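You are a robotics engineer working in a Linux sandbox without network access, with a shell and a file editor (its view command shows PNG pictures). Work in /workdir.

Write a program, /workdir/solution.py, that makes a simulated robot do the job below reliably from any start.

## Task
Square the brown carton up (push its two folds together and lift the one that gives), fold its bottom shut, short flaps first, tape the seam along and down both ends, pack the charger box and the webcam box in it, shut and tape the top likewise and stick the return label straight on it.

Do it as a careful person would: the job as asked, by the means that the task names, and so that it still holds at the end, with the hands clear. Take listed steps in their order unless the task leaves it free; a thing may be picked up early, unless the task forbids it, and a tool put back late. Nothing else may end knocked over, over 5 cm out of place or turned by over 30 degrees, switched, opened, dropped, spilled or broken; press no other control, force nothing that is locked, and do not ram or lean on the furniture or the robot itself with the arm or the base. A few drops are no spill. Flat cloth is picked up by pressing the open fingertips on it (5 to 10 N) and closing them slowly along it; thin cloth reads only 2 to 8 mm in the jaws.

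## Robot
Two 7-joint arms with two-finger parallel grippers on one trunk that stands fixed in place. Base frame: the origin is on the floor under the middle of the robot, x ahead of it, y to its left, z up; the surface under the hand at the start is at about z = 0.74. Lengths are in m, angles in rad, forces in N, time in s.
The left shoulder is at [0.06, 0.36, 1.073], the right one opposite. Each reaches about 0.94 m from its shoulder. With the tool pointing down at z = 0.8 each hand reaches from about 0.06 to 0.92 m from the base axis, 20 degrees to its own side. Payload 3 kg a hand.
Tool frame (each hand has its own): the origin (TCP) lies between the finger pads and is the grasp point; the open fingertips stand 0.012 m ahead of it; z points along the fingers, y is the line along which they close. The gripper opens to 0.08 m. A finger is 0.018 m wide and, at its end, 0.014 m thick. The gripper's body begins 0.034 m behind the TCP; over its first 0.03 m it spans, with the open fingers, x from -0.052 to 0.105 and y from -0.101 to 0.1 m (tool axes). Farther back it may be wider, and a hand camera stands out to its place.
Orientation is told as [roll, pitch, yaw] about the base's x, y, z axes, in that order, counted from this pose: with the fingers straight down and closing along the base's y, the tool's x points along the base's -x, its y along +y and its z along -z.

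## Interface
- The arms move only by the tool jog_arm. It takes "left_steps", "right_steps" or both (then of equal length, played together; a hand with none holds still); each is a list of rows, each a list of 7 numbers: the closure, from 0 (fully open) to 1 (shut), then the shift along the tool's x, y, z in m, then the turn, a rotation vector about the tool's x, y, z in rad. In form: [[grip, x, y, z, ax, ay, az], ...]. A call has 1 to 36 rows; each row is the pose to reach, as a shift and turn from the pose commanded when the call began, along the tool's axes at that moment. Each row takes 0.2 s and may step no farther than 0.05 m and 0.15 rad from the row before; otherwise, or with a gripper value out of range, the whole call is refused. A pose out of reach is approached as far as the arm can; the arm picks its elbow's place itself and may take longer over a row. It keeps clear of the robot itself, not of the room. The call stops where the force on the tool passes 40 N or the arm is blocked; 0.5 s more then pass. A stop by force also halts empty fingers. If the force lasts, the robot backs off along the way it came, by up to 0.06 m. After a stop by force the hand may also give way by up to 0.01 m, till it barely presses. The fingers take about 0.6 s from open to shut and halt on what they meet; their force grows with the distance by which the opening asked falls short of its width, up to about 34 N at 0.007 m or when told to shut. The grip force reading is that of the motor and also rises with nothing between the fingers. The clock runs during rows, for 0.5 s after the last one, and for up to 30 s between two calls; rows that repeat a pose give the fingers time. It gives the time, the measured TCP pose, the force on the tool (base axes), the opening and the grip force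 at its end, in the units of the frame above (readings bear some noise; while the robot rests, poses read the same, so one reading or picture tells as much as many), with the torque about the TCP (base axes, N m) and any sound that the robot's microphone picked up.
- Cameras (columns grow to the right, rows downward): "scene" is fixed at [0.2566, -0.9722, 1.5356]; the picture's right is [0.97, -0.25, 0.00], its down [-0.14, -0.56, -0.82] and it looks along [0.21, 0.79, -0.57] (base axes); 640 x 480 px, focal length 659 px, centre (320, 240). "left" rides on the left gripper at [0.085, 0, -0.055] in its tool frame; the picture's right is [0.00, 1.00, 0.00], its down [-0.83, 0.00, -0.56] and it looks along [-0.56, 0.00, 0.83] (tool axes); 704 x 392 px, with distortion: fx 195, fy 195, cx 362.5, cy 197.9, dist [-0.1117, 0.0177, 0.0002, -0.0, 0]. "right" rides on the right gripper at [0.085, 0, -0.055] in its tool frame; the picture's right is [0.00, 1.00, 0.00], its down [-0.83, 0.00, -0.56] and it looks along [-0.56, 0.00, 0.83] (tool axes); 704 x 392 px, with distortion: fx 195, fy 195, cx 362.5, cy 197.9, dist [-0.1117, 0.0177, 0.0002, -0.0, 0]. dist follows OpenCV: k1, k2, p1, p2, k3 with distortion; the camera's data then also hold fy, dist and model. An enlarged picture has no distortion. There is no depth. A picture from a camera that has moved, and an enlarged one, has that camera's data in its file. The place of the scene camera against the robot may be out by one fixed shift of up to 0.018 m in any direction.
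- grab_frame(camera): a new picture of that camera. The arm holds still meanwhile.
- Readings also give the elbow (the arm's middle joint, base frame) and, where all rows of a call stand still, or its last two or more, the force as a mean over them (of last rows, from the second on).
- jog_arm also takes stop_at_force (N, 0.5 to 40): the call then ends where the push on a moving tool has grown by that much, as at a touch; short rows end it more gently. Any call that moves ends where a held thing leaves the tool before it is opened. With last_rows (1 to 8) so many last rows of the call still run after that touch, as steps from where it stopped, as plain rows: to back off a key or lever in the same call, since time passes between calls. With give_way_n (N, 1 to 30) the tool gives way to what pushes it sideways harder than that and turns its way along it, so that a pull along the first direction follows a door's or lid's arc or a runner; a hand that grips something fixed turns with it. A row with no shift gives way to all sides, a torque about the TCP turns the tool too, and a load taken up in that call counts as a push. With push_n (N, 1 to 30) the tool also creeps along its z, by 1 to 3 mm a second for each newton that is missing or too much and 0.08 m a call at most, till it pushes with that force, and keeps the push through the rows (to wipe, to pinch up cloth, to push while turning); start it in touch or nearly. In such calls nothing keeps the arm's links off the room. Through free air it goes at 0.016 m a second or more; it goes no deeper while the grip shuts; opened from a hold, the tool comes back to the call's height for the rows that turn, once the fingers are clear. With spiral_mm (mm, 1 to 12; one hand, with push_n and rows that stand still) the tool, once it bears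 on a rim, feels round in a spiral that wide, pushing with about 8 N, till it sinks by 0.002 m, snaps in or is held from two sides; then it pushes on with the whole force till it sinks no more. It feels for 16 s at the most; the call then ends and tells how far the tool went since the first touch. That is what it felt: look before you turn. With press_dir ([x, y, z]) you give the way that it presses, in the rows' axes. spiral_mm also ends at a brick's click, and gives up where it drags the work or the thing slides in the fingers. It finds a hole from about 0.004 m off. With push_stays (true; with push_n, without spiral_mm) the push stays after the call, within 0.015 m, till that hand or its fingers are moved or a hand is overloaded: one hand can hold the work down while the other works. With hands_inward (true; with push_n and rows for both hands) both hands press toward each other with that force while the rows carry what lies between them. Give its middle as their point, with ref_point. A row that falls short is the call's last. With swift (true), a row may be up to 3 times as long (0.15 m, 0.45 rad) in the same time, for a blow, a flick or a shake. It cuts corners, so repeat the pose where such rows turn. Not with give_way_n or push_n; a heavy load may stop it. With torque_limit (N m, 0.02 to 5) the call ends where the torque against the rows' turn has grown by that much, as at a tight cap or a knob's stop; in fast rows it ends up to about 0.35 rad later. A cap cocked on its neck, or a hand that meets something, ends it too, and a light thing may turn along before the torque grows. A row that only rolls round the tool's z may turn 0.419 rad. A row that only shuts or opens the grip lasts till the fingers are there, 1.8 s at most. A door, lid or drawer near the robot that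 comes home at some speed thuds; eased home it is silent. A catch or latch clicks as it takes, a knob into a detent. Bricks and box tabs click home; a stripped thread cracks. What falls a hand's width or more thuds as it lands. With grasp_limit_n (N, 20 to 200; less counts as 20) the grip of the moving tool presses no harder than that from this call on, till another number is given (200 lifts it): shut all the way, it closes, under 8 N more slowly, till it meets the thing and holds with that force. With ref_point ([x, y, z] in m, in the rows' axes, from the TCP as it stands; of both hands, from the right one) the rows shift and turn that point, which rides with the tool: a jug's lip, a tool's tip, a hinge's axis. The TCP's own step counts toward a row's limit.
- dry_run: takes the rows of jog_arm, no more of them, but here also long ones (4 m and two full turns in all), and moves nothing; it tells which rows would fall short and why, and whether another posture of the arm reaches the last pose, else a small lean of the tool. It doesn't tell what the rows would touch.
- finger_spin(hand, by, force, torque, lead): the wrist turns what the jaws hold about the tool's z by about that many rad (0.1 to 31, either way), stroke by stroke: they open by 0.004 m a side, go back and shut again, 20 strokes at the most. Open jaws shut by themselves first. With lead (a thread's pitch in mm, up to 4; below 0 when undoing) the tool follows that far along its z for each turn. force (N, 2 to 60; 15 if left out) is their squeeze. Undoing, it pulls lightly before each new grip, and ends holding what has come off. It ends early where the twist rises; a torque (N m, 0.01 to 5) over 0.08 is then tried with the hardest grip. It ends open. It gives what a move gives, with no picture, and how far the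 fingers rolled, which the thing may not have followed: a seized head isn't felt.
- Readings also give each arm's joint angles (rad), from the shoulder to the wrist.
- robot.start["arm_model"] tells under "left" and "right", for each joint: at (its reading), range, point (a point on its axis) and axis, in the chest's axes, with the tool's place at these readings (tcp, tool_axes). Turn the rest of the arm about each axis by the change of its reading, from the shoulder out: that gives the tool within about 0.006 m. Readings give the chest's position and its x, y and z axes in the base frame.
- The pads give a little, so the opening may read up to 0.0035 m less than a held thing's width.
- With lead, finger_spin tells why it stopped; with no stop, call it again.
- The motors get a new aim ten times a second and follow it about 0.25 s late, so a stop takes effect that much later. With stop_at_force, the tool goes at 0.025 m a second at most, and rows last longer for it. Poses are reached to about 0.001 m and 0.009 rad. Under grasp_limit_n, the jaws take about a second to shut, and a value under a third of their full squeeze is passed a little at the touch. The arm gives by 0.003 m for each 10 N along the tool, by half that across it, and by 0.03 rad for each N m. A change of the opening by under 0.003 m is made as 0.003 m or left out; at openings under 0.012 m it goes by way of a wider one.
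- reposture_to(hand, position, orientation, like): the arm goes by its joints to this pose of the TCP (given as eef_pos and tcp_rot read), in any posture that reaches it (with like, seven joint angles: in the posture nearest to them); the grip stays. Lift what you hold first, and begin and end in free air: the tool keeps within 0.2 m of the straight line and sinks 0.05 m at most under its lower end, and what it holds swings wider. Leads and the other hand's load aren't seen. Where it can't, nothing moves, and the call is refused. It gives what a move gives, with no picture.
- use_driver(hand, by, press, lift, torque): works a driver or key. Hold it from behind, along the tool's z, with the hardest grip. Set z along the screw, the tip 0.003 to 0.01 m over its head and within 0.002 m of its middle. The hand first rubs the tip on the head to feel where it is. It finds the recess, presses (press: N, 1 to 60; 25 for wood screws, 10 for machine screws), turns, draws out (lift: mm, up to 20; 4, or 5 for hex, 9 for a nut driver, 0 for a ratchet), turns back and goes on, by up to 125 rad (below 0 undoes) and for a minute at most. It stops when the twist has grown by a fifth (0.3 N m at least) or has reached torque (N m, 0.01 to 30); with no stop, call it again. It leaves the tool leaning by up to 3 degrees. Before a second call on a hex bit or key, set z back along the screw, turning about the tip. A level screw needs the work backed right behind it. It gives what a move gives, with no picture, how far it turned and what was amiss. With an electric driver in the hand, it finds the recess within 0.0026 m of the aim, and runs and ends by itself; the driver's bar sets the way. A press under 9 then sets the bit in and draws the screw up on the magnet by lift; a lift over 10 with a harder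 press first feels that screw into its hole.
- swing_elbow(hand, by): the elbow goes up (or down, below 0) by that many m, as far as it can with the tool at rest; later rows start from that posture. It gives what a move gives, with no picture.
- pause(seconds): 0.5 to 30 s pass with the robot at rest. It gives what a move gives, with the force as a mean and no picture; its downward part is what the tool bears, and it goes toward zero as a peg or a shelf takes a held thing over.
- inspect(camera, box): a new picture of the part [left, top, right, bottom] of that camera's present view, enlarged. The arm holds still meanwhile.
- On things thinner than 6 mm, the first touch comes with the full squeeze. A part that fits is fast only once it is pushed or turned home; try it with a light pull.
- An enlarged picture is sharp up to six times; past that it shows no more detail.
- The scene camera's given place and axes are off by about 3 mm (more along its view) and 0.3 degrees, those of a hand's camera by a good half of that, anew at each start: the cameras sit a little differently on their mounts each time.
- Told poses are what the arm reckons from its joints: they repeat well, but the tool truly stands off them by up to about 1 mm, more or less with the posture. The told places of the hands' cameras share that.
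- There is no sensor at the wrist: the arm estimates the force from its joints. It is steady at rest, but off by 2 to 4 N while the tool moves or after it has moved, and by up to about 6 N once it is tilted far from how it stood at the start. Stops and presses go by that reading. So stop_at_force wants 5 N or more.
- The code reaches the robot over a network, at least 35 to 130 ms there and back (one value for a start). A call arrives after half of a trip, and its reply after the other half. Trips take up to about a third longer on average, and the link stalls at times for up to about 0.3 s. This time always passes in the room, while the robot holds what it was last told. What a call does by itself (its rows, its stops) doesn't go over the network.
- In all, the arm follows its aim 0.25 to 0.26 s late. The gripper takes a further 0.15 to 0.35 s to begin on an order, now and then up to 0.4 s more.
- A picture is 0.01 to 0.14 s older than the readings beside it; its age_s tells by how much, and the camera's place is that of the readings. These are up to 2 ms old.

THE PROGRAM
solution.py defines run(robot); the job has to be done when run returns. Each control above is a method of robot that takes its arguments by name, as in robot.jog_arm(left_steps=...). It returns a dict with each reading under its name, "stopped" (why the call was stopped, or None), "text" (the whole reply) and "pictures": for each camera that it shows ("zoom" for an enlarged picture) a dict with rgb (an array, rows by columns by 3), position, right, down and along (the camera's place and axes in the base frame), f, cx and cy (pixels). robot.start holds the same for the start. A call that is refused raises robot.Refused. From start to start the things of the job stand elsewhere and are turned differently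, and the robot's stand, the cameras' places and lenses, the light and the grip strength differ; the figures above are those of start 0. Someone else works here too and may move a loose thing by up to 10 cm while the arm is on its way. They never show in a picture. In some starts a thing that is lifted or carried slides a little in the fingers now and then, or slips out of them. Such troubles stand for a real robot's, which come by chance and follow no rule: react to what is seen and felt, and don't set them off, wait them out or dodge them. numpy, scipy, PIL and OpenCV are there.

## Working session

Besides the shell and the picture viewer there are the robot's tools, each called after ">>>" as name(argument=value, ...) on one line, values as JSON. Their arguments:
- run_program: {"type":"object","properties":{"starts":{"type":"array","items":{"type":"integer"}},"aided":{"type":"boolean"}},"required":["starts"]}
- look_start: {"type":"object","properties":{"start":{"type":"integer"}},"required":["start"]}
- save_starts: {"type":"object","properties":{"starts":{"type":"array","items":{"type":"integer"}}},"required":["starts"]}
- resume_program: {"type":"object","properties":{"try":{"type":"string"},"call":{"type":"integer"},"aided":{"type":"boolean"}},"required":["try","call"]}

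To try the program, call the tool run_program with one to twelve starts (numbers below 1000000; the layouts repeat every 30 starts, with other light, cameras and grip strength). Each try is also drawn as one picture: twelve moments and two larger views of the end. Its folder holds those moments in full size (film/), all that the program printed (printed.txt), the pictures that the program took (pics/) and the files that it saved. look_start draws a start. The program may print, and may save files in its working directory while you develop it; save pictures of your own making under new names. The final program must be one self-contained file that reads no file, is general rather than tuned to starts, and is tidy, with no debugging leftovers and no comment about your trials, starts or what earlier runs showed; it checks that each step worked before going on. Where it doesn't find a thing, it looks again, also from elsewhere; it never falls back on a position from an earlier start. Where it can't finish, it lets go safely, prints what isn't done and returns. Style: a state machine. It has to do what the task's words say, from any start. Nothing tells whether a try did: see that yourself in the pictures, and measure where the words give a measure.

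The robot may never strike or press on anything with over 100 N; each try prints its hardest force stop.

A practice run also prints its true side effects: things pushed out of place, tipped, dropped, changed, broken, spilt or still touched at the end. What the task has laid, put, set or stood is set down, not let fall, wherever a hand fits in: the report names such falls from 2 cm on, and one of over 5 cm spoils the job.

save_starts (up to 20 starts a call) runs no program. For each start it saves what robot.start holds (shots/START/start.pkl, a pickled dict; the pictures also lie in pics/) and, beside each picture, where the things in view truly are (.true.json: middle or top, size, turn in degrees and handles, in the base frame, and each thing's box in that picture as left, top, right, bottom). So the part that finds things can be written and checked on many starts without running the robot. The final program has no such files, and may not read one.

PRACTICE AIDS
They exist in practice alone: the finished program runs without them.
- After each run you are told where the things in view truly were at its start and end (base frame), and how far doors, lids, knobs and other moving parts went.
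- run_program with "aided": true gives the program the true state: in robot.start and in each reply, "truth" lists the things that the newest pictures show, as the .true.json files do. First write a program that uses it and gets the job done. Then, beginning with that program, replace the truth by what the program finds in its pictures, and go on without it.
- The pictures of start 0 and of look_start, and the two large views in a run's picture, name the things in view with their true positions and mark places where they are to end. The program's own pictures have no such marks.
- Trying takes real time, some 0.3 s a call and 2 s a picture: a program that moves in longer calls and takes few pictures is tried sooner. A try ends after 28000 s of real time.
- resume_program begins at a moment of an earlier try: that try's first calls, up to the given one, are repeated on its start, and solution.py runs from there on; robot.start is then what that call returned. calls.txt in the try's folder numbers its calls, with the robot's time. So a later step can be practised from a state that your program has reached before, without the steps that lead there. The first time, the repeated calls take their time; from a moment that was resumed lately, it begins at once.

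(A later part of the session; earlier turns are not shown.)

```bash
cd /workdir; cat src/c_plan.py src/d_moves.py; cat dev/p1.py
```

```text
# ---------------------------------------------------------------- planning

Plan = namedtuple('Plan', 'merit postures why')
STAND = Block.on(spot(0, 0, 0), (-0.3, -0.55, -0.3), (0.17, 0.55, 0))


class Planner:
    """Rates hand paths by how far they keep the arms from joint limits, obstacles and each other.

    A merit of 0 means touching; it nears 1 as all margins grow.
    """

    def __init__(self, start):
        self.arms = {hand: Arm(hand, start) for hand in HANDS}
        self.tool_balls = dict.fromkeys(HANDS, HAND_BALLS)

    def balls(self, hand, q):
        return self.arms[hand].balls(q, self.tool_balls[hand])

    def margins(self, hand, paths, blocks):
        """Margins along each joint path, by kind, each in units of what counts as comfortable."""
        centres, radii = self.balls(hand, paths)
        margins = {'joint limit': self.arms[hand].slack(paths) / 0.3,
                   'table': (centres[..., 7:16, 2] - radii[7:16] - TABLE_Z).min(-1) / 0.05,
                   'own arm': ball_gap((centres[..., :6, :], radii[:6]), (centres[..., 13:, :], radii[13:])) / 0.04}
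        for name, block in blocks.items():
            margins[name] = block.clearance(centres[..., 7:, :], radii[7:]) / 0.04
        return {name: margin.min(-1) for name, margin in margins.items()}

    def rate(self, steps, blocks, postures):
        """The best start postures for the steps. Arms that take no part stay in the given postures."""
        fine = steps[:1] + subdivide(steps, 0.04, 0.17)
        choices = []
        for hand, arm in self.arms.items():
            if hand not in steps[0]:
                choices.append([(1.0, 0.0, postures[hand], self.balls(hand, postures[hand]), '')])
                continue
            paths = arm.follow(arm.postures(fine[0][hand]), [step[hand] for step in fine])
            if not len(paths):
                return Plan(-1.0, None, f'{hand} reach')
            margins = self.margins(hand, paths, blocks)
            merits = np.tanh(np.min(list(margins.values()), 0))
            costs = 0.03 * np.abs(paths[..., [2, 4]]).mean((1, 2)) + 0.01 * np.abs(paths[:, 0] - postures[hand]).max(1)
            choices.append([(merits[i], costs[i], paths[i, 0], self.balls(hand, paths[i]),
                             hand + ' ' + min(margins, key=lambda name: margins[name][i]))
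                            for i in np.argsort(costs - merits)[:6]])
        plans = []
        for left in choices[0]:
            for right in choices[1]:
                apart = math.tanh(ball_gap(left[3], right[3]).min() / 0.03)
                merit, why = min((left[0], left[4]), (right[0], right[4]), (apart, 'other arm'))
                merit = min(merit, 0.8 * merit + 0.1 * (left[0] + right[0])) - merit * (left[1] + right[1])
                plans.append(Plan(merit, {'left': left[2], 'right': right[2]}, why))
        return max(plans, key=lambda plan: plan.merit)


# ---------------------------------------------------------------- hand poses

def both(make):
    """A step for both hands from a function of the side (left 1, right -1)."""
    return {hand: make(side) for hand, side in HANDS.items()}


def raised(step, by):
    return {hand: pose.shifted(by * Z) for hand, pose in step.items()}


def leaning(toward, degrees):
    """Tool axes with the camera on the given side, the fingers pointing down and that far toward it."""
    return axes(sind(degrees) * toward - cosd(degrees) * Z, toward)


def on_folds(angle, tilt=0.0, slide=0.0, gap=0.0):
    """Fingertips on the two folds of the flat carton, as its walls open to an angle.

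    The lower long wall may tilt up, and its crease on the table may slide toward the right hand.
    """
    crease = vec(0, (WIDTH - LENGTH) / 2 - slide, BOARD)
    rise = angle - tilt
    ease = 0.004 * np.clip((angle - 6) / 20, 0, 1) + BOARD * sind(min(angle, 90))
    sink = 0.005 * min(angle / 4, 1) - BOARD * (1 - cosd(rise))
    left, right = rot(X, -max(0, rise - 50)), rot(X, max(0, tilt - 18))
    out, up = 0.009 + gap + ease, 0.014 - BOARD
    return {'left': Pose(crease + LENGTH * vec(0, cosd(tilt), sind(tilt)) + left @ vec(0, out, up), left @ leaning(Y, 0)),
            'right': Pose(crease + WIDTH * vec(0, -cosd(rise), sind(rise)) + right @ vec(0, -out, up) - sink * Z,
                          right @ leaning(Y, 0))}


def clamp(height, roll, tilt, gap, forward=0.0):
    """Fingertips against both end walls. Roll turns them about the carton's length, tilt about their own line."""
    def pose(side):
        R = axes(-side * Y, cosd(roll) * Z + sind(roll) * X) @ rot(Y, -tilt)
        return with_tips_at(vec(forward, side * (END + gap + 0.008 * abs(sind(tilt))), height), R)
    return both(pose)


def astride_ends(inside, height, camera):
    """Open hands astride the end walls, the inner fingertip that far inside; the camera looks from `camera` x."""
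    def pose(side):
        R = rot(X, -5 * side) @ rot(Z, 15 * side * camera) @ leaning(camera * X, 0)
        return with_tips_at(vec(0, side * (LENGTH / 2 - inside), height) - 0.047 * side * camera * R[:, 1], R)
    return both(pose)


def beside_sides(out, height, lean, near, face):
    """Shut hands leaning in over the long sides, hand `near` nearer the robot.

    The point (out, height) is the fingertips' inner edge for face 1, their outer edge for face -1.
    """
    def pose(side):
        way = X * (-1 if side == HANDS[near] else 1)
        R = leaning(way, -lean)
        return with_tips_at(out * way + height * Z + 0.008 * face * R[:, 0], R)
    return both(pose)


def on_short_flaps(height):
    """Jaws round the two upright short flaps."""
    return both(lambda side: Pose(vec(-0.04, side * (END - BOARD / 2), height), DOWN))


def on_seam(along, height):
    """Fingertips astride the seam."""
    return with_tips_at(vec(0, along, height), leaning(-Y, 0))


# The tape gun's frame: origin in the middle of the handle, x toward the nose, z up as it lies on its side
GUN_HEIGHT = 0.029
ROLLER = vec(0.233, -0.034, 0)
GUN_GRIP = Pose(vec(0.04, 0, 0), leaning(-X, -15))
GUN_BALLS = np.array([(u, 0, 0, 0.018) for u in (-0.05, 0.05)] + [(0.21, -0.025, 0, 0.03)]
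                     + [(0.125 + 0.036 * cosd(t), 0.017 + 0.036 * sind(t), 0, 0.033) for t in range(0, 360, 60)])


def rolling(along, height, lean):
    """The hand that holds the gun, its roller on the seam's plane and its handle leaning the way it goes (-y)."""
    nose = sind(lean) * Y - cosd(lean) * Z
    R = axes(X, nose)
    return Pose(vec(0, along, height) - R @ ROLLER, R) @ GUN_GRIP

import pickle,time,sys
exec(''.join(open(f'/workdir/src/{n}.py').read() for n in ('a_geo','b_arm','c_plan','d_moves')))
np.set_printoptions(precision=2,suppress=True,linewidth=160)
st=pickle.load(open('/workdir/shots/16/start.pkl','rb')); PL=Planner(st)
PARK={h:PL.arms[h].solve(vec(0,-0.6,0,2.4,0,1.2,0)[None],Pose(vec(0.36,s*0.5,1.15),DOWN),20)[0][0] for h,s in HANDS.items()}
def room(T):
    L=T@Pose(vec(0.185,0,0),np.eye(3))
    return dict(wall=Block.on(T,(0.28,-2,-1),(1,2,2)),leaflet=Block(Pose(L@vec(-0.002,0,0.1415),L.R@rot(Y,27.6)),vec(0.006,0.21,0.16)))
def gunballs():
    b=GUN_BALLS.copy(); b[:,:3]=GUN_GRIP.inverse()@b[:,:3]; return np.vstack([HAND_BALLS,b])
HB,HT=0.177,0.1055
def m_shorts(H,cam): return [astride_ends(i,H+z,cam) for i,z in ((-0.035,0.13),(-0.035,0.055),(0.03,0.045),(0.028,-0.028))]
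def m_longs(H,near,out): return [beside_sides(o,H+z,30,near,1) for o,z in ((out,0.12),(out,0.05),(0.08,0.058),(0.035,0.003))]
def m_spread(H,near): return [beside_sides(o,H+z,22,near,-1) for o,z in ((0.062,0.12),(0.062,0.06),(0.115,0.045),(0.132,0.0))]
def m_tape(H):
    w=((0.15,0.08,-5),(0.14,-0.045,-10),(0.12,-0.045,-10),(0.12,0.01,-10),(0.06,0.011,-10),(0,0.01,10),(-0.08,0.008,35),(-0.116,0.006,50),(-0.116,-0.045,50),(-0.116,-0.045,42),(-0.16,-0.045,42))
    return [{'right':rolling(s,H+z,b)} for s,z,b in w]
def m_tape2(H):
    w=((0.15,0.08,-5),(0.14,-0.045,-10),(0.12,-0.045,-10),(0.12,0.01,-10),(0.09,0.011,-10))
    return [{'right':rolling(s,H+z,b),'left':on_seam(-0.02,H)} for s,z,b in w]
def m_flip(r0,dr,d0,d1,h0):
    o=[clamp(h0+0.12,r0,d0,0.03),clamp(h0,r0,d0,0.02),clamp(h0,r0,d0,0)]
    for k in range(0,7):
        u=k/6; d=(d0 if u<0.5 else -d1)*cosd(180*u); o.append(clamp(0.16,r0+dr*u,d,0))
    h1=0.1805-h0
    return o+[clamp(h1,r0+dr,d1,0),clamp(h1,r0+dr,d1,0.02),clamp(h1+0.15,r0+dr,d1,0.04)]
def m_turn(r0,dl):
    o=[clamp(0.25,r0,dl*cosd(r0),0.03),clamp(0.108,r0,dl*cosd(r0),0.02)]
    o+=[clamp(0.15,r0+k*30,dl*cosd(r0+k*30),0) for k in range(4)]
    return o+[clamp(0.1265,r0+90,dl*cosd(r0+90),0),clamp(0.25,r0+90,dl*cosd(r0+90),0.04)]
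def best(S,B,opts,gun=False):
    PL.tool_balls['right']=gunballs() if gun else HAND_BALLS
    r=[(PL.rate([placed(S,s) for s in st],B,PARK),k) for k,st in opts.items()]
    return max(r,key=lambda t:t[0].merit)
def fmt(r): return f"{r[0].merit:5.2f}{'' if r[0].merit>0.55 else ''.join(w[0] for w in r[0].why.split()):2s}{r[1]!s:2s}"
if __name__=='__main__':
  print('                 shortsB  shortsT  longsB   longsT   spread   tapeB    tapeT    holdB    holdT    flip     turn')
  for Lx,Ly in ((0.71,-0.23),(0.71,-0.13),(0.76,-0.23),(0.81,-0.10)):
    T=spot(Lx-0.185,Ly,0); B=room(T)
    for yaw in (-40,-25,-10,5,20):
        t=time.time()
        ext=END*abs(sind(yaw))+SIDE*cosd(yaw); S=spot(Lx-0.46+max(ext-0.005,0.11),Ly+0.02,yaw)
        o=[best(S,B,{'n':m_shorts(H-0.0035,-1),'f':m_shorts(H-0.0035,1)}) for H in (HB,HT)]
        o+=[best(S,B,{n[0]:m_longs(H,n,out) for n in HANDS}) for H,out in ((HB,0.105),(HT,0.15))]
        o+=[best(S,B,{n[0]:m_spread(HT,n) for n in HANDS})]
        o+=[best(S,B,{'':m(H+BOARD)},True) for m in (m_tape,m_tape2) for H in (HB,HT)]
        o+=[best(S,B,{'a':m_flip(15,-180,40,-46,0.105),'b':m_flip(-15,180,40,-46,0.105),'c':m_flip(-165,180,-40,45,0.13),'d':m_flip(165,-180,-40,45,0.13)})]
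        o+=[best(S,B,{'a':m_turn(-120,40),'b':m_turn(-45,45),'c':m_turn(-20,45),'d':m_turn(-70,45)})]
        print(f'{S.p[0]:.2f} {S.p[1]:.2f} {yaw:4d}',''.join(map(fmt,o)),f'{time.time()-t:.1f}s')
```

```bash
cd /workdir; cat dev/base.py dev/sq.py dev/sq2.py
```

```text
import math
import numpy as np
import cv2
from scipy.spatial.transform import Rotation as Rot, Slerp

DOWN = np.diag([-1.0, 1.0, -1.0])
def unit(v):
    v = np.asarray(v, float); return v / np.linalg.norm(v)
def rot(axis, deg):
    return Rot.from_rotvec(unit(axis) * math.radians(deg)).as_matrix()
def frame(z, x=None, y=None):
    z = unit(z)
    if x is not None:
        x = unit(np.asarray(x, float) - np.dot(x, z) * z); y = np.cross(z, x)
    else:
        y = unit(np.asarray(y, float) - np.dot(y, z) * z); x = np.cross(y, z)
    return np.column_stack([x, y, z])
X, Y, Z = np.eye(3)
def V(*a): return np.array(a, float)

class Rig:
    def __init__(s, robot):
        s.r = robot; s.last = robot.start; s.cmd = {}; s.grip = {}
        s.n = 0
        for h in ('left', 'right'):
            s.cmd[h] = s.pose(h); s.grip[h] = float(np.clip(1 - s.last[h + '_width'] / 0.08, 0, 1)) if s.last[h + '_grip_force'] < 12 else 1.0
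    def pose(s, h):
        return np.array(s.last[h + '_eef_pos']), Rot.from_euler('xyz', s.last[h + '_tcp_rot']).as_matrix() @ DOWN
    def force(s, h): return np.array(s.last[h + '_wrist_force'])
    def take(s, rep):
        s.last = {**s.last, 'heard': None, **rep}; s.n += 1
        for k in rep:
            if 'leant' in k: print('!!', s.n, k)
        return rep
    def rows(s, h, pts):
        p0, R0 = s.cmd[h]
        return [[float(g)] + list(map(float, R0.T @ (p - p0))) + list(map(float, Rot.from_matrix(R0.T @ R).as_rotvec())) for p, R, g in pts]
    def play(s, tracks, **kw):
        n = len(next(iter(tracks.values()))); i = 0; rep = None
        while i < n:
            m = min(36, n - i)
            # keep turns under pi in a call
            for h, t in tracks.items():
                for k in range(m):
                    if Rot.from_matrix(s.cmd[h][1].T @ t[i + k][1]).magnitude() > 2.8: m = max(k, 1); break
            rep = s.take(s.r.jog_arm(**{h + '_steps': s.rows(h, t[i:i + m]) for h, t in tracks.items()}, **kw))
            for h, t in tracks.items():
                p, R, g = t[i + m - 1]; s.cmd[h] = (p, R); s.grip[h] = g
                pm, Rm = s.pose(h)
                if rep['stopped'] or np.linalg.norm(pm - p) > 0.015 or 'push_n' in kw or 'give_way_n' in kw: s.cmd[h] = (pm, Rm)
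            if rep['stopped']:
                print('STOPPED', s.n, rep['stopped']); break
            i += m
        return rep
    def move(s, step=0.045, turn=0.14, hold=0, **kw):
        """left=/right= list of waypoints (p,R,g), None keeps"""
        ways = {h: kw.pop(h) for h in ('left', 'right') if h in kw}
        ways = {h: ([w] if isinstance(w, tuple) else w) for h, w in ways.items()}
        cur = {h: (*s.cmd[h], s.grip[h]) for h in ways}; tr = {h: [] for h in ways}
        for k in range(max(len(w) for w in ways.values())):
            nxt = {}; n = 1
            for h, w in ways.items():
                t = tuple(w[min(k, len(w) - 1)]) + (None,) * 3
                nxt[h] = tuple(cur[h][j] if t[j] is None else t[j] for j in range(3))
                n = max(n, math.ceil(np.linalg.norm(nxt[h][0] - cur[h][0]) / step - 1e-6), math.ceil(Rot.from_matrix(cur[h][1].T @ nxt[h][1]).magnitude() / turn - 1e-6))
            for h in ways:
                (p0, R0, g0), (p1, R1, g1) = cur[h], nxt[h]
                rv = Rot.from_matrix(R0.T @ R1).as_rotvec()
                for j in range(1, n + 1):
                    tr[h].append((p0 + (np.array(p1) - p0) * j / n, R0 @ Rot.from_rotvec(rv * j / n).as_matrix(), g1))
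            cur = {h: (np.array(v[0], float), v[1], v[2]) for h, v in nxt.items()}
        for h in tr: tr[h] += [tr[h][-1]] * hold
        return s.play(tr, **kw)
    def show(s, tag=''):
        L = s.last
        print(f'[{s.n}] {tag} t={L["clock"]}', *[f'\n   {h[0]}: p={L[h+"_eef_pos"]} r={L[h+"_tcp_rot"]} F={L[h+"_wrist_force"]} T={L[h+"_wrist_torque"]} w={L[h+"_width"]} g={L[h+"_grip_force"]} q={L[h+"_joint angles"]}' for h in ('left', 'right')])
    def snap(s, cam, name=None, box=None):
        rep = s.take(s.r.grab_frame(camera=cam) if box is None else s.r.inspect(camera=cam, box=list(box)))
        pic = rep['pictures'][cam if box is None else 'zoom']
        if name: cv2.imwrite(name + '.png', pic['rgb'][:, :, ::-1])
        return pic
def truth(rep):
    t = rep.get('truth')
    return t
def things(rep): return {t['name'].replace('brown carton ','').replace('brown carton','front'): t for t in rep['truth']}
def state(g, tag, pic=True, cam='scene', extra=()):
    if pic: g.snap(cam, f'{g.n:03d}_{tag}')
    T = things(g.last); L = g.last
    ang = ' '.join(f"{''.join(w[0] for w in k.split())}={t['now']:.0f}" for k, t in sorted(T.items()) if 'now' in t)
    f = T.get('front', {})
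    print(f"[{g.n}] {tag}: {f.get('centre')} y{f.get('yaw')} t{f.get('tilt')} {ang} | FL{L['left_wrist_force']} FR{L['right_wrist_force']}", *[(k, T[k]['centre'], T[k].get('yaw'), T[k].get('tilt')) for k in extra if k in T])

def project(pic, P):
    d = np.asarray(P, float) - np.array(pic['position']); z = d @ np.array(pic['along'])
    a, b = d @ np.array(pic['right']) / z, d @ np.array(pic['down']) / z
    if 'dist' in pic:
        k1, k2 = pic['dist'][:2]; r2 = a * a + b * b; m = 1 + k1 * r2 + k2 * r2 * r2; a, b = a * m, b * m
    return np.stack([pic['cx'] + pic['f'] * a, pic['cy'] + pic.get('fy', pic['f']) * b], -1)
def zoom_at(g, cam, P, size, name):
    """enlarged picture around P, size in m"""
    if cam == 'scene':
        if not hasattr(g, 'scene'): g.scene = g.r.start['pictures'].get('scene') or g.snap('scene')
        pic = g.scene; W, H = 640, 480
    else:
        p, R = g.pose(cam); W, H = 704, 392
        pic = dict(position=p + R @ V(0.085, 0, -0.055), right=R[:, 1], down=R @ V(-0.827, 0, -0.562), along=R @ V(-0.562, 0, 0.827), f=195, cx=362.5, cy=197.9, dist=[-0.1117, 0.0177])
    u, v = project(pic, P); w = min(W / 2 - 1, pic['f'] * size / 2 / np.linalg.norm(P - np.array(pic['position']))); h = w * H / W
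    u = np.clip(u, w, W - w); v = np.clip(v, h, H - h)
    return g.snap(cam, f'{g.n:03d}_{name}', [int(u - w), int(v - h), int(u + w), int(v + h)])
def sounds(g): return {k: v for k, v in g.last.items() if 'sound' in k or 'hear' in k or 'micro' in k}
TZ=0.74; TH=0.0035
def tip(p,R): return p-0.012*R[:,2]
def sind(d): return math.sin(math.radians(d))
def cosd(d): return math.cos(math.radians(d))
def theta(g):
    T=things(g.last); w=T.get('left wall') or T.get('right wall'); return w['now']
def ang(g):
    T=things(g.last); f=T['front']
    return f"{theta(g):.0f}/t{f['tilt']}/{f['centre'][1]:.3f}/{g.force('right')[1]:.0f},{g.force('right')[2]:.0f}"
def stage1(g,F,a):
    R=frame(-Z,x=a); A=F+0.11*a; A[2]=TZ; C=A-0.37*a
    g.move(left=(A+0.02*a+0.16*Z,R,0.6), right=(C-0.02*a+0.16*Z,R,0.6))
    g.move(left=[(A+0.014*a+0.034*Z,),(A+0.014*a+0.014*Z,)], right=[(C-0.014*a+0.034*Z,),(C-0.014*a+0.014*Z,)])
    g.move(right=(g.cmd['right'][0]+0.008*a,),left=(g.cmd['left'][0]-0.008*a,),step=0.004)
    for k in range(1,14):
        g.move(right=(g.cmd['right'][0]+0.001*a,),left=(g.cmd['left'][0]-0.001*a,))
        if -g.force('right')@a>24: break
    p=g.cmd['right'][0]; pl=g.cmd['left'][0]
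    def at(th):
        rel=0.004*np.clip((th-6)/20,0,1)
        return dict(right=(p+a*(0.15*(1-cosd(th))-2*TH*sind(th)-rel)+Z*(0.15*sind(th)-0.005+TH*(1-cosd(th))),),left=(pl+rel*a,))
    for ths in ((4,6,9,12),(16,20,25,30),(35,40,45,50),(55,60)):
        ws=[at(t) for t in ths]
        g.move(right=[w['right'] for w in ws],left=[w['left'] for w in ws],step=0.007); print(ths[-1],ang(g),end='; ')
    ws=[at(t) for t in range(50,15,-10)]
    g.move(right=[w['right'] for w in ws],left=[w['left'] for w in ws],step=0.012); print('back',ang(g))
    g.move(right=[(g.cmd['right'][0]-0.015*a,),(g.cmd['right'][0]-0.015*a+0.09*Z,)],step=0.02); print('free',ang(g))
def vblock(Bp,a,th,lam=18,gap=0.05,clear=0.0):
    z=sind(lam)*a-cosd(lam)*Z; y=cosd(lam)*a+sind(lam)*Z; R=frame(z,y=y)
    Cin=Bp+0.15*(-cosd(th)*a+sind(th)*Z); n=-sind(th)*a-cosd(th)*Z
    L=Cin+(TH+clear-gap*sind(lam))*Z
    if th>=90-lam: s=(TH-(L-Cin)@n)/(-a@n)
    else: s=max(((L-c)@y)/cosd(lam) for c in (Cin+TH*n,Cin+TH*Z))
    L=L-s*a
    return tip(L+gap/2*y,R),R,1-gap/0.08
def prop(B,a,th,s,lean):
    A=B+0.22*a; d=-cosd(th)*a+sind(th)*Z; n=sind(th)*a+cosd(th)*Z
    z=-sind(lean)*a-cosd(lean)*Z; R=frame(z,x=a)
    return tip(A+s*d+TH*n+0.008*R[:,0],R),R
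def stage2(g,a,top):
    T=things(g.last); B=V(*T['front']['centre'])-0.11*a; B[2]=TZ+TH; th0=theta(g)
    if th0<50:
        R=frame(-Z,x=a); A=B+0.22*a; A[2]=TZ
        if g.cmd['left'][0][2]>0.8:
            g.move(left=[(A+0.03*a+0.1*Z,R,0.6),(A+0.03*a+0.014*Z,)])
        g.move(left=(A+0.011*a+0.014*Z,R,0.6),step=0.01)
    else:
        p,R=prop(B,a,th0,0.085,max(15,th0-48))
        g.move(left=[(p+0.02*a+0.08*Z,R,0.6),(p+0.02*a,)]); g.move(left=(p,),step=0.01)
    p,R,gr=vblock(B,a,th0,clear=0.004)
    g.move(right=[(p-0.012*a+0.06*Z,R,gr),(p-0.012*a,)]); 
    g.move(right=(p,),step=0.01); print('v',ang(g),end='; ')
    if th0<50:
        g.move(right=[vblock(B,a,th,clear=0.004) for th in np.linspace(th0,52,6)[1:]],step=0.007); print(52,ang(g),end='; ')
        for s,l in ((0.01,4),(0.03,8),(0.06,12),(0.085,15)):
            g.move(left=prop(B,a,52,s,l),step=0.007); print('s',s,ang(g),end='; ')
    for th in np.linspace(max(th0,52),90,6)[1:]:
        g.move(right=vblock(B,a,th,clear=0.002),left=prop(B,a,th,0.085,max(15,th-48)),step=0.007); print(th,ang(g),end='; ')
    g.move(right=vblock(B,a,90,clear=-0.005),step=0.002); state(g,'press')
    g.move(left=[(g.cmd['left'][0]+0.008*a+0.003*Z,)],step=0.002); print('leftoff',ang(g))
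    g.move(left=[(g.cmd['left'][0]+0.03*a+0.03*Z,),(g.cmd['left'][0]+0.10*a+0.14*Z,)]); print('leftoff',ang(g))
    for th in range(100,top+1,10):
        g.move(right=[vblock(B,a,t,clear=-0.004) for t in (th-5,th)],step=0.007); print(th,ang(g),end='; ')
    state(g,'vtop')
    for th in range(top-10,70,-10):
        g.move(right=vblock(B,a,th,clear=-0.002 if th>85 else 0.003),step=0.007); print(th,ang(g),end='; ')
    g.move(right=(g.cmd['right'][0]-0.07*a+0.03*Z,),step=0.01); state(g,'done')
WAIT=2
def square(g,F,a,top=130,back=62,verbose=True):
    n=np.cross(a,Z)
    R=frame(-Z,x=a); A=F+0.11*a; A[2]=TZ; C=A-0.37*a
    g.move(left=(A+0.02*a+0.16*Z,R,0.6), right=(C-0.02*a+0.16*Z,R,0.6))
    g.move(left=[(A+0.014*a+0.034*Z,),(A+0.014*a+0.014*Z,)], right=[(C-0.014*a+0.034*Z,),(C-0.014*a+0.014*Z,)])
    g.move(right=(g.cmd['right'][0]+0.008*a,),left=(g.cmd['left'][0]-0.008*a,),step=0.004)
    for k in range(1,14):
        g.move(right=(g.cmd['right'][0]+0.001*a,),left=(g.cmd['left'][0]-0.001*a,))
        if -g.force('right')@a>24: break
    pr=g.cmd['right'][0]; pl=g.cmd['left'][0]
    B=(pr+pl)/2-0.035*a; B[2]=TZ+TH
    offL=pl-(B+0.22*a); offR=pr-(B-0.15*a)-0.005*Z
    def at(th,eF,sh):
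        eR=th-eF
        rel=0.004*np.clip((th-6)/20,0,1)+TH*sind(min(th,90))
        RL=rot(n,-max(0,eR-50)); RR=rot(n,max(0,eF-18))
        Bz=B-sh*a
        A=Bz+0.22*(cosd(eF)*a+sind(eF)*Z); C=Bz+0.15*(-cosd(eR)*a+sind(eR)*Z)
        return (A+RL@(offL+rel*a),RL@R),(C+RR@(offR-rel*a)+TH*(1-cosd(eR))*Z,RR@R)
    def go(ws):
        w=[at(*t) for t in ws]
        g.move(left=[x[0] for x in w],right=[x[1] for x in w],step=0.007)
        if verbose: print(np.round(ws[-1],2),ang(g),g.force('left')[1:].round(0),end='; ')
    up=lambda th:(th,np.interp(th,[50,85,130],[0,30,35]),np.interp(th,[50,110],[0,0.085]))
    for ths in ((4,6,9,12),(16,20,25,30,35,40,45,50),range(55,91,5),np.linspace(95,top,7)): go([up(t) for t in ths])
    g.take(g.r.pause(seconds=20))
    dn=lambda th:(th,np.interp(th,[88,96,106,130],[8,10.5,14,35]),0.085)
    for ths in (np.linspace(top,106,7)[1:],(101,96),(92,88)): go([dn(t) for t in ths])
    pl=g.cmd['left'][0]; pr=g.cmd['right'][0]
    g.move(left=(pl+0.01*a,),right=(pr,),step=0.002); print('rel',ang(g))
    g.move(left=[(pl+0.03*a+0.06*Z,),(pl+0.07*a+0.2*Z,R)],right=[(pr-0.01*a+0.01*Z,),(pr-0.03*a+0.08*Z,)]); state(g,'free')
def clamp(c,a,side,roll,delta,gap):
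    f=np.cross(a,Z); d=delta*cosd(roll)
    R=frame(-side*a,x=cosd(roll)*Z+sind(roll)*f)@rot(Y,-d)
    return c+side*(0.1135+gap+0.008*abs(sind(d)))*a-0.012*R[:,2],R
def both(c,a,roll,delta,gap,grip=0.55): return {h:(*clamp(c,a,s,roll,delta,gap),grip) for h,s in (('left',1),('right',-1))}
def seq(ws): return {h:[w[h] for w in ws] for h in ('left','right')}
def squeeze(g,c,a,roll,delta,want=11):
    gap=0.002
    while gap>-0.012:
        gap-=0.0015; g.move(**both(c,a,roll,delta,gap),step=0.004)
        fl,fr=g.force('left')@a,-g.force('right')@a; print(f'gap {gap:.4f} {fl:.0f} {fr:.0f}',end='; ')
        if (fl+fr)/2>want: break
    return gap
def turn1(g,F,a,dest,a2):
    f=np.cross(a,Z); c=F.copy(); c[2]=TZ+0.108; r0,r1,dl=-120,-30,40
    g.move(**seq([both(c+0.15*Z,a,r0,dl,0.03),both(c,a,r0,dl,0.03)])); g.show(); state(g,'t1pre')
    gap=squeeze(g,c,a,r0,dl); state(g,'t1sq')
    end=dest+0.031*np.cross(a2,Z); end[2]=TZ+0.1265
    ws=[both(c+0.03*Z,a,r0,dl,gap)]
    for k in range(1,11):
        u=k/10; p=c+(end-c)*u; p[2]=TZ+0.138+0.045*math.sin(math.pi*min(u,0.85))
        ws.append(both(p,unit(a+(a2-a)*u),r0+(r1-r0)*u,dl,gap))
    g.move(**seq(ws[:6]),step=0.015,turn=0.08); state(g,'t1mid')
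    g.move(**seq(ws[6:]),step=0.015,turn=0.08); state(g,'t1end')
    g.move(**both(end,a2,r1,dl,gap),step=0.006); state(g,'t1down')
    g.move(**both(end,a2,r1,dl,0.02),step=0.005)
    g.move(**both(end+0.15*Z,a2,r1,dl,0.05)); state(g,'t1free'); g.show()
```

```bash
cd /workdir; cat dev/fl.py dev/tp.py dev/fp.py dev/pk.py; for i in 9 10 11 12 13; do echo "# e$i"; cat dev/e$i.py; done; cat dev/lay.py dev/mont.py
```

```text
def box(g):
    """centre of the standing carton, its length axis (to the left)"""
    T=things(g.last); F=V(*T['front']['centre']); I=V(*T['inside']['top']) if 'inside' in T else None
    a=-rot(Z,T['front']['yaw'])@X
    if a@V(0.5,1,0)<0: a=-a
    f=np.cross(a,Z); sg=1 if I is None else np.sign((I-F)@f)
    c=F+sg*0.0765*f; return c,a
def straddle(c,a,side,inside,z,swing=15,lean=5):
    """inner fingertip `inside` the end wall's hinge, at height z"""
    f=np.cross(a,Z); R=rot(f,side*-lean)@rot(Z,-side*swing)@frame(-Z,y=a)
    t=c+side*(0.11-inside)*a; t[2]=z
    return tip(t+side*0.047*R[:,1],R),R,0.0
def shorts(g,c,a,H,wait=15):
    def w(i,z): return {h:straddle(c,a,s,i,H+z) for h,s in (('left',1),('right',-1))}
    g.move(**seq([w(-0.035,0.13),w(-0.035,0.055)])); g.show(); state(g,'s0')
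    for i,z in ((0.01,0.055),(0.03,0.045),(0.033,0.02),(0.033,0),(0.03,-0.015),(0.028,-0.028)):
        g.move(**w(i,z),step=0.008); state(g,f's{z}',z in(0.045,-0.028))
    g.take(g.r.pause(seconds=wait))
    g.move(**w(0.03,0.01),step=0.008); state(g,'s_up',False)
    g.move(**seq([w(0.03,0.06),w(-0.03,0.14)])); state(g,'s_free')
def carry(g,c,a,c2,a2,tipz):
    def w(c,a,z,grip):
        f=np.cross(a,Z); R=frame(-Z,y=a)
        return {h:(V(*(c+s*0.11175*a-s*0.04*f)[:2],tipz+z),R,grip) for h,s in (('left',1),('right',-1))}
    g.move(**seq([w(c,a,0.05,0.4),w(c,a,-0.014,0.4)]))
    g.move(**w(c,a,-0.014,1.0)); state(g,'pinch',False); print(g.last['left_width'],g.last['right_width'])
    g.move(**seq([w(c+(c2-c)*u,unit(a+(a2-a)*u),-0.008,1.0) for u in np.linspace(0,1,7)]+[w(c2,a2,-0.014,1.0)]),step=0.02); state(g,'carried',False)
    g.move(**w(c2,a2,-0.014,0.4))
    g.move(**w(c2,a2,0.05,0.4))
def longs(g,c,a,H,wait=10):
    f=np.cross(a,Z)
    def w(lat,z,lean=30):
        o={}
        for h,s in (('left',-1),('right',1)):
            R=frame(-s*f*sind(lean)-Z*cosd(lean),x=s*f); t=c+s*lat*f; t[2]=H+z
            o[h]=(tip(t+0.008*R[:,0],R),R,1.0)
        return o
    g.move(left=(g.cmd['left'][0]+0.05*a+0.03*Z,),right=(g.cmd['right'][0]-0.05*a+0.03*Z,))
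    up=w(0.105,0.14); g.move(left=(c-0.1*f+0.14*a+(H+0.16-c[2])*Z,*up['left'][1:]),right=[(c+0.05*f-0.16*a+(H+0.16-c[2])*Z,rot(Z,60)@DOWN),(c+0.1*f-0.12*a+(H+0.16-c[2])*Z,*up['right'][1:])])
    g.move(**seq([up,w(0.105,0.06)])); g.show(); state(g,'l0')
    arc=lambda p:(lambda s:w(0.075-s*sind(p)+TH*cosd(p),s*cosd(p)+TH*sind(p)))(np.interp(p,[0,90],[0.058,0.04]))
    for ps in ((0,10,20),(30,45,60),(75,90)):
        g.move(**seq([arc(p) for p in ps]),step=0.008); state(g,f'l{ps[-1]}',ps[-1]==90)
    g.take(g.r.pause(seconds=wait))
    g.move(**seq([w(0.05,0.03),w(0.08,0.09)]),step=0.012); state(g,'l_free')
def hold(g,c,a,H,pos=-0.06):
    R=frame(-Z,x=-a); t=c+pos*a; t[2]=H+TH
    g.move(left=[(tip(t+0.09*Z,R),R,0.38),(tip(t+0.05*Z,R),)])
    g.move(left=(tip(t+0.001*Z,R),),step=0.008); state(g,'hold0',False)
    g.move(left=(tip(t-0.003*Z,R),),step=0.008); state(g,'hold')
def gunpose(roller,t,beta,ug=0.04,dl=0):
    b=math.radians(beta); u=-(math.cos(b)*Z+math.sin(b)*t); tz=np.cross(t,Z); w=-tz; v=np.cross(w,u)
    p=roller-(0.233-ug)*u+0.034*v
    return p,frame(tz*cosd(dl)+u*sind(dl),x=-u)
def pickgun(g,h,yaw,dl=0,ug=0.04):
    u=rot(Z,yaw)@X; R=frame(-Z*cosd(dl)+u*sind(dl),x=-u); p=h+ug*u
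    g.move(right=[(p-0.15*R[:,2],R,0.3),(p-0.05*R[:,2],)])
    g.move(right=(p,),step=0.02)
    g.move(right=(None,None,1.0))
    g.move(right=(p+0.03*Z,),step=0.01)
    g.move(right=(p+0.25*Z,))
def tst(g,tag,pic=None):
    hd=g.last.get('heard')
    if pic: g.snap(pic,f'{g.n:03d}_{tag}')
    T=things(g.last); f=T.get('front',{})
    print(f"[{g.n}] {tag} {f.get('centre')} {f.get('yaw')} R{g.last['right_wrist_force']} L{g.last['left_wrist_force']}",hd or '')
def repost(g,h,p,R,like):
    rep=g.take(g.r.reposture_to(hand=h,position=[float(x) for x in p],orientation=[float(x) for x in Rot.from_matrix(R@DOWN).as_euler('xyz')],like=[float(x) for x in like]))
    g.cmd[h]=g.pose(h) if rep['stopped'] else (p,R)
    if rep['stopped']: print('STOPPED repost',rep['stopped'])
def clamp2(c,a,side,r,d,gap):
    f=np.cross(a,Z); R=frame(-side*a,x=cosd(r)*Z+sind(r)*f)@rot(Y,-d)
    return c+side*(0.1135+gap+0.008*abs(sind(d)))*a-0.012*R[:,2],R
def both2(c,a,r,d,gap,grip=0.55): return {h:(*clamp2(c,a,s,r,d,gap),grip) for h,s in (('left',1),('right',-1))}
def qs(g): return f"L{np.round(g.last['left_joint angles'],2)} R{np.round(g.last['right_joint angles'],2)}"
def flip(g,c,a,c2,a2,r0=15,d0=40,d1=-46):
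    c=V(c[0],c[1],TZ+0.105); c2=V(c2[0],c2[1],TZ+0.0755)
    g.move(**seq([both2(c+0.13*Z,a,r0,d0,0.03)])); print(qs(g))
    g.move(**seq([both2(c,a,r0,d0,0.02)])); print(qs(g)); state(g,'pre')
    gap=0.003
    while gap>-0.012:
        gap-=0.0015; g.move(**both2(c,a,r0,d0,gap),step=0.004)
        fl,fr=g.force('left')@a,-g.force('right')@a; print(f'gap {gap:.4f} {fl:.0f} {fr:.0f}',end='; ')
        if (fl+fr)/2>11: break
    top=V(c2[0],c2[1],TZ+0.16)
    g.move(**seq([both2(c+0.02*Z,a,r0,d0,gap),both2((c+top)/2,unit(a+a2),r0,d0,gap),both2(top,a2,r0,d0,gap)]),step=0.015,turn=0.08); state(g,'up',False); print(qs(g))
    for us in ((1,2,3,4),(5,6,7,8),(9,10,11,12)):
        g.move(**seq([both2(top,a2,r0-15*k,(d0 if k<6 else -d1)*cosd(15*k),gap) for k in us]),step=0.015,turn=0.1); state(g,f'r{us[-1]}',us[-1]!=4); print(qs(g))
    g.move(**both2(c2+0.01*Z,a2,r0-180,d1,gap),step=0.01); g.move(**both2(c2,a2,r0-180,d1,gap),step=0.003); state(g,'down')
    g.move(**both2(c2,a2,r0-180,d1,0.015),step=0.005)
    g.move(**both2(c2+0.2*Z,a2,r0-180,d1,0.04)); state(g,'free'); print(qs(g))
def box2(g):
    T=things(g.last); a=-rot(Z,T['front']['yaw'])@X
    if a@V(0.5,1,0)<0: a=-a
    F=V(*T['front']['centre']); B=V(*T['back wall']['centre']); return (F+B)/2,a
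def spread(g,c,a,H,top=90,wait=6,lean=22):
    f=np.cross(a,Z)
    def w(lat,z):
        o={}
        for h,s in (('left',-1),('right',1)):
            R=frame(-s*f*sind(lean)-Z*cosd(lean),x=s*f); t=c+s*lat*f; t[2]=H+z
            o[h]=(tip(t-0.008*R[:,0],R),R,1.0)
        return o
    up=w(0.062,0.11); hi=(H+0.16-c[2])*Z
    g.move(left=(c-0.1*f+0.17*a+hi,*up['left'][1:]),right=[(c+0.05*f-0.2*a+hi,rot(Z,60)@DOWN),(c+0.1*f-0.14*a+hi,*up['right'][1:])])
    g.move(**seq([up,w(0.062,0.062)])); print(qs(g)); state(g,'p0')
    arc=lambda p:w(0.072+0.06*sind(p),0.062*cosd(p))
    for ps in ((0,10,20,30),(45,60),(75,top)):
        g.move(**seq([arc(p) for p in ps]),step=0.008); state(g,f'p{ps[-1]}',ps[-1]==top)
    g.take(g.r.pause(seconds=wait))
    g.move(**seq([arc(60),arc(30),w(0.1,0.11)]),step=0.015); state(g,'p_free')
    g.move(left=(g.cmd['left'][0]+0.17*a+0.03*Z,),right=[(c+0.1*f-0.14*a+hi,),(c-0.25*a+hi,rot(Z,60)@DOWN)])
def pack(g,c,a,name,size,floor,pitch0,pitch1,off):
    f=np.cross(a,Z); T=things(g.last)[name]; b=V(*T['centre']); u=rot(Z,T['yaw'])@X
    if u@V(-1,0.3,0)<0: u=-u
    Rp=lambda u,p: frame(-Z*cosd(p)+u*sind(p),x=u)
    R=Rp(u,pitch0); p=b-off*u; p[2]=TZ+size[2]-0.002
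    g.move(left=[(p+0.25*Z,R,0.0),(p+0.04*Z,)]); g.move(left=(p,),step=0.01); g.move(left=(None,None,1.0)); g.move(left=(p+0.25*Z,)); print('w',g.last['left_width'],g.force('left'))
    R=Rp(-f,pitch1); q=c+0.011*f; q[2]=TZ+0.24
    g.move(left=(q,R)); f0=g.force('left')
    for z in floor:
        q=q.copy(); q[2]=TZ+z; g.move(left=(q,),step=0.01); state(g,f'z{z}',z==floor[-1],extra=[name])
        if (g.force('left')-f0)[2]>6: break
    g.snap('left',f'{g.n:03d}_in')
    g.move(left=(None,None,0.1)); state(g,'rel',False,extra=[name]); print(g.last.get('heard'))
    q=q.copy(); q[2]=TZ+0.22; g.move(left=(q,),step=0.02); state(g,'out',cam='left',extra=[name])
# e9
def longs2(g,c,a,H,wait=10):
    f=np.cross(a,Z)
    def w(lat,z,lean=30):
        o={}
        for h,s in (('left',-1),('right',1)):
            R=frame(-s*f*sind(lean)-Z*cosd(lean),x=s*f); t=c+s*lat*f; t[2]=H+z
            o[h]=(tip(t+0.008*R[:,0],R),R,1.0)
        return o
    g.move(left=(g.cmd['left'][0]+0.05*a+0.03*Z,),right=(g.cmd['right'][0]-0.05*a+0.03*Z,))
    up=w(0.15,0.12); g.move(left=(c-0.1*f+0.14*a+(H+0.16-c[2])*Z,*up['left'][1:]),right=[(c+0.05*f-0.16*a+(H+0.16-c[2])*Z,rot(Z,60)@DOWN),(c+0.1*f-0.12*a+(H+0.16-c[2])*Z,*up['right'][1:])])
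    g.move(**seq([up,w(0.15,0.04)])); print(qs(g)); state(g,'l0')
    g.move(**seq([w(0.13,0.04),w(0.11,0.048)]),step=0.008); state(g,'l1')
    arc=lambda p:(lambda s:w(0.075-s*sind(p)+TH*cosd(p),s*cosd(p)+TH*sind(p)))(np.interp(p,[0,90],[0.058,0.04]))
    for ps in ((-15,0,10,20),(30,45,60),(75,90)):
        g.move(**seq([arc(p) for p in ps]),step=0.008); state(g,f'l{ps[-1]}',ps[-1]==90)
    g.take(g.r.pause(seconds=wait))
    g.move(**seq([w(0.05,0.03),w(0.08,0.09)]),step=0.012); state(g,'l_free')
def run(robot):
    g=Rig(robot); g.snap('scene')
    c,a=box2(g); print(c,a)
    pack(g,c,a,'webcam box',(0.095,0.05,0.04),(0.14,0.11,0.095,0.09,0.086,0.083,0.08),10,10,0.011)
    g.move(right=[(V(0.40,-0.33,1.02),rot(Z,-30)@DOWN,0.0)],left=(c+0.12*a+0.22*Z,))
    shorts(g,c,a,0.842)
    c,a=box2(g); print(c,a)
    longs2(g,c,a,0.8455)
    g.move(right=(V(0.45,-0.42,1.05),rot(Z,60)@DOWN))
    c,a=box2(g); print(c,a)
    hold(g,c,a,0.8455,0.02)
    g.show()
# e10
def run(robot):
    g=Rig(robot); g.grip['left']=0.38
    c=V(0.4495,-0.1235,0.849); a=V(0.5,0.866,0); t=-a; DL=15; f=np.cross(a,Z)
    gp=lambda s,z,b: gunpose(c+s*a+z*Z,t,b,0.04,DL)
    pl,Rl=g.cmd['left']
    g.move(left=[(pl+0.06*Z,),(V(0.3,0.15,1.0),)],step=0.03)
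    g.move(right=(V(0.42,-0.44,1.0),DOWN))
    pickgun(g,V(0.413,-0.445,0.769),2,DL); g.move(right=(g.cmd['right'][0]+0.05*Z,)); print(qs(g))
    repost(g,'right',*gp(0.15,0.10,-5),[0.25,0.76,0.23,1.09,0.95,2.06,1.21]); print(qs(g)); tst(g,'above','scene')
    h=c+0.0*a+0.012*Z
    g.move(left=[(h+0.06*Z,Rl),(h+0.01*Z,)]); g.move(left=(h-0.004*Z,),step=0.004); state(g,'hold'); print(qs(g))
    g.move(right=[gp(0.145,0.0,-10),gp(0.14,-0.055,-10)],step=0.02); print(qs(g)); tst(g,'pre','left'); tst(g,'preR','right')
    for k in range(12):
        s=0.130-0.0015*k
        g.move(right=gp(s,-0.055,-10),hold=1); tst(g,f'press{s:.4f}')
        if g.last['heard']: break
    for s2,z,b in ((s,-0.04,-10),(s,-0.025,-10),(s,-0.01,-10),(s,0,-10),(s-0.003,0.008,-10),(0.110,0.0115,-10),(0.10,0.011,-10),(0.08,0.0105,-10)):
        g.move(right=gp(s2,z,b),step=0.004); tst(g,f'{s2},{z},{b}')
    state(g,'half')
    p,R=g.cmd['left']
    g.move(left=[(p+0.02*Z,),(p-0.12*f+0.04*Z,),(V(0.3,0.1,0.95),)],step=0.03); state(g,'leftoff')
    for s,z,b in ((0.06,0.010,-10),(0.03,0.0095,0),(0.0,0.009,10),(-0.04,0.008,25),(-0.08,0.007,35)):
        g.move(right=gp(s,z,b),step=0.005,turn=0.05); tst(g,f'{s},{z},{b}')
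    h=c+0.07*a+0.012*Z
    g.move(left=[(h+0.06*Z,R),(h+0.01*Z,)]); g.move(left=(h-0.006*Z,),step=0.004); state(g,'hold')
    for s,z,b in ((-0.105,0.007,48),(-0.116,0.006,50),(-0.123,0.001,50),(-0.122,-0.006,50),(-0.117,-0.012,50),(-0.116,-0.02,50),(-0.116,-0.03,50),(-0.116,-0.04,50),(-0.116,-0.05,50),(-0.116,-0.06,50),(-0.117,-0.06,44),(-0.118,-0.06,41),(-0.118,-0.06,38)):
        g.move(right=gp(s,z,b),step=0.005,turn=0.05); tst(g,f'{s},{z},{b}')
    g.move(right=gp(-0.16,-0.06,41),step=0.005,turn=0.05); tst(g,'off')
    g.move(right=gp(-0.22,0.1,30),step=0.02,turn=0.05); print(qs(g))
    u=rot(Z,2)@X; R=frame(-Z*cosd(DL)+u*sind(DL),x=-u); p=V(0.413,-0.445,0.769)+0.04*u
    g.move(right=[(p+0.3*Z,rot(Z,40)@R),(p+0.2*Z,R),(p+0.03*Z,)],turn=0.1)
    g.move(right=(p,),step=0.005); g.move(right=(None,None,0.3)); g.move(right=(p+0.15*Z,)); 
    g.move(left=(g.cmd['left'][0]+0.1*Z,)); state(g,'end',extra=['red tape gun'])
    for h,s in (('left',1),('right',-1)):
        g.move(**{h:(c+s*0.2*a+0.08*Z,frame(-Z,x=-X),0.0)}); tst(g,'end'+h,h)
# e11
def run(robot):
    g=Rig(robot)
    c=V(0.4495,-0.1235,0.849); a=V(0.5,0.866,0); f=np.cross(a,Z)
    g.move(left=(V(0.4,0.25,1.0),))
    # look at both end walls
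    R=frame(-Z*cosd(10)+a*sind(10),x=-a)
    g.move(right=[(c-0.17*a+0.12*Z,R)]); g.move(right=(c-0.17*a+0.03*Z,)); zoom_at(g,'right',c-0.113*a-0.054*Z,0.25,'far')
    g.move(right=(V(0.45,-0.42,1.05),DOWN))
    R=frame(-Z*cosd(10)-a*sind(10),x=a)
    g.move(left=[(c+0.17*a+0.12*Z,R)]); g.move(left=(c+0.17*a+0.03*Z,)); zoom_at(g,'left',c+0.113*a-0.054*Z,0.25,'near')
    g.move(left=(c+0.17*a+0.15*Z,))
    lb=V(0.65,0.185,0.815)
    g.move(left=(lb+V(-0.1,0,0.08),frame(-Z*cosd(45)+X*sind(45),x=Z))); zoom_at(g,'left',lb,0.25,'label'); g.snap('left','lab2'); print(qs(g))
    g.move(left=(lb+V(-0.1,0,0.12),))
    zoom_at(g,'scene',lb,0.25,'labelS')
    print(things(g.last)['return label'],things(g.last)['label feeder'])
# e12
def lab(g,tag,pic=True):
    t=things(g.last).get('return label',{})
    if pic: zoom_at(g,'scene',g.cmd['left'][0]+V(0.03,0,0),0.25,tag)
    t=things(g.last).get('return label',{})
    print(g.n,tag,t.get('centre'),t.get('yaw'),t.get('tilt'),t.get('foot_top_z'),g.last['left_width'],g.last['left_wrist_force'],g.last.get('heard'))
def run(robot):
    g=Rig(robot); g.scene=g.snap('scene')
    g.move(right=(V(0.3,-0.5,1.0),DOWN))
    lb=V(0.65,0.185,0.815); d=X; ph=32
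    z=d*cosd(ph)-Z*sind(ph); R=frame(z,x=Y)
    tp=lb-0.057*d+0.016*d; p=tip(tp,R)
    g.move(left=[(p-0.06*d+0.1*Z,R,0.6),(p-0.04*d,)]); print(qs(g)); lab(g,'pre')
    g.move(left=(p,),step=0.01); lab(g,'in'); g.snap('left','inL')
    g.move(left=(None,None,1.0),hold=3); lab(g,'shut'); g.snap('left','shutL')
    g.move(left=(p+0.01*Z-0.005*d,),step=0.004); lab(g,'up1')
    g.move(left=(p+0.03*Z-0.02*d,),step=0.004); lab(g,'up3')
    g.move(left=(p+0.08*Z-0.06*d,),step=0.008); lab(g,'up8'); g.snap('left','upL')
    g.move(left=(p+0.15*Z-0.1*d,),step=0.008); lab(g,'up15'); g.snap('left','up15L')
# e13
def lab(g,tag,pic=True):
    if pic: g.snap('right',f'{g.n:03d}_{tag}')
    t=things(g.last).get('return label',{})
    print(g.n,tag,t.get('centre'),t.get('yaw'),t.get('tilt'),t.get('foot_top_z'),g.last['left_width'],g.last['left_wrist_force'],g.last['right_wrist_force'],g.last.get('heard'))
def run(robot):
    g=Rig(robot); g.grip['left']=1.0
    c=V(0.4495,-0.1235,0.849); a=V(0.5,0.866,0); f=np.cross(a,Z); m=c+0.035*f; print(m)
    RR=frame(-Z*cosd(20)+a*sind(20),x=-a)
    g.move(right=(m-0.16*a+0.08*Z,RR,0.5))
    # turn the label hand round
    p,R=g.cmd['left']; ph=45
    R1=rot(Z,-120)@rot(Y,13)@R; print(R1[:,2],R1[:,0])
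    tipat=lambda s,z:(tip(m+s*a+z*Z,R1),R1)
    g.move(left=[(V(0.5,0.15,1.02),rot(Z,-60)@rot(Y,13)@R),tipat(0.01,0.13)]); print(qs(g)); lab(g,'above')
    for ang in (58,52,45,35,25,15,10):
        g.move(left=tipat(-0.057+0.097*cosd(ang),0.097*sind(ang)),step=0.006); lab(g,f'a{ang}',ang in (52,35,10))
    g.move(left=(None,None,0.8),hold=3); lab(g,'open')
    p,R=g.cmd['left']
    g.move(left=(p+0.015*a+0.003*Z,),step=0.004); lab(g,'back1')
    g.move(left=(p+0.04*a+0.02*Z,),step=0.004); lab(g,'back2')
    g.move(left=(p+0.1*a+0.1*Z,)); lab(g,'back3')
import json,glob,numpy as np
def layout(s):
    T={}
    for f in sorted(glob.glob(f'/workdir/shots/{s}/pics/*.true.json')):
        for t in json.load(open(f))['things']: T[t['name']]=t
    return T
if __name__=='__main__':
  for s in range(30):
    T=layout(s)
    if 'brown carton' in T:
        F=T['brown carton']; yaw=F['yaw']; y=np.radians(yaw); a=-np.array([np.cos(y),np.sin(y)]); c=np.array(F['centre'][:2])-0.075*a
    else:
        W=T['brown carton back wall']; ax=np.array(W['axis'][:2]); a=np.array([ax[1],-ax[0]]); yaw=np.degrees(np.arctan2(-a[1],-a[0])); c=np.array(W['centre'][:2])+0.075*a
    f=np.array([a[1],-a[0]])
    o=f"{s:2d} mid={c[0]:.2f},{c[1]:5.2f} yaw={yaw+90:4.0f}"
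    for n in ('charger box','webcam box','label feeder','red tape gun','carton leaflet'):
        if n in T:
            d=np.array(T[n]['centre'][:2])-c; o+=f" |{n.split()[0][:1]} {d@f:5.2f} {d@a:5.2f} {(T[n]['yaw']-yaw+180)%360-180:4.0f}"
        else: o+=' |'+' '*18
    print(o, T['red tape gun']['handles'][0][:2] if 'red tape gun' in T else '')
import sys,cv2,numpy as np
# usage: mont.py out cols scale files...   (suffix @r rotates by 180)
out=sys.argv[1]; cols=int(sys.argv[2]); sc=float(sys.argv[3]); ims=[]
for f in sys.argv[4:]:
    r=f.endswith('@r'); f=f[:-2] if r else f
    im=cv2.imread(f)
    if r: im=im[::-1,::-1].copy()
    im=cv2.resize(im,None,fx=sc,fy=sc,interpolation=cv2.INTER_AREA if sc<1 else cv2.INTER_CUBIC)
    cv2.putText(im,f.split('/')[-1][:-4],(4,16),0,0.55,(0,255,255),2)
    ims.append(im)
H=max(i.shape[0] for i in ims); W=max(i.shape[1] for i in ims)
rows=(len(ims)+cols-1)//cols
M=np.zeros((rows*H,cols*W,3),np.uint8)
for k,i in enumerate(ims): M[k//cols*H:k//cols*H+i.shape[0],k%cols*W:k%cols*W+i.shape[1]]=i
cv2.imwrite(out,M)
```

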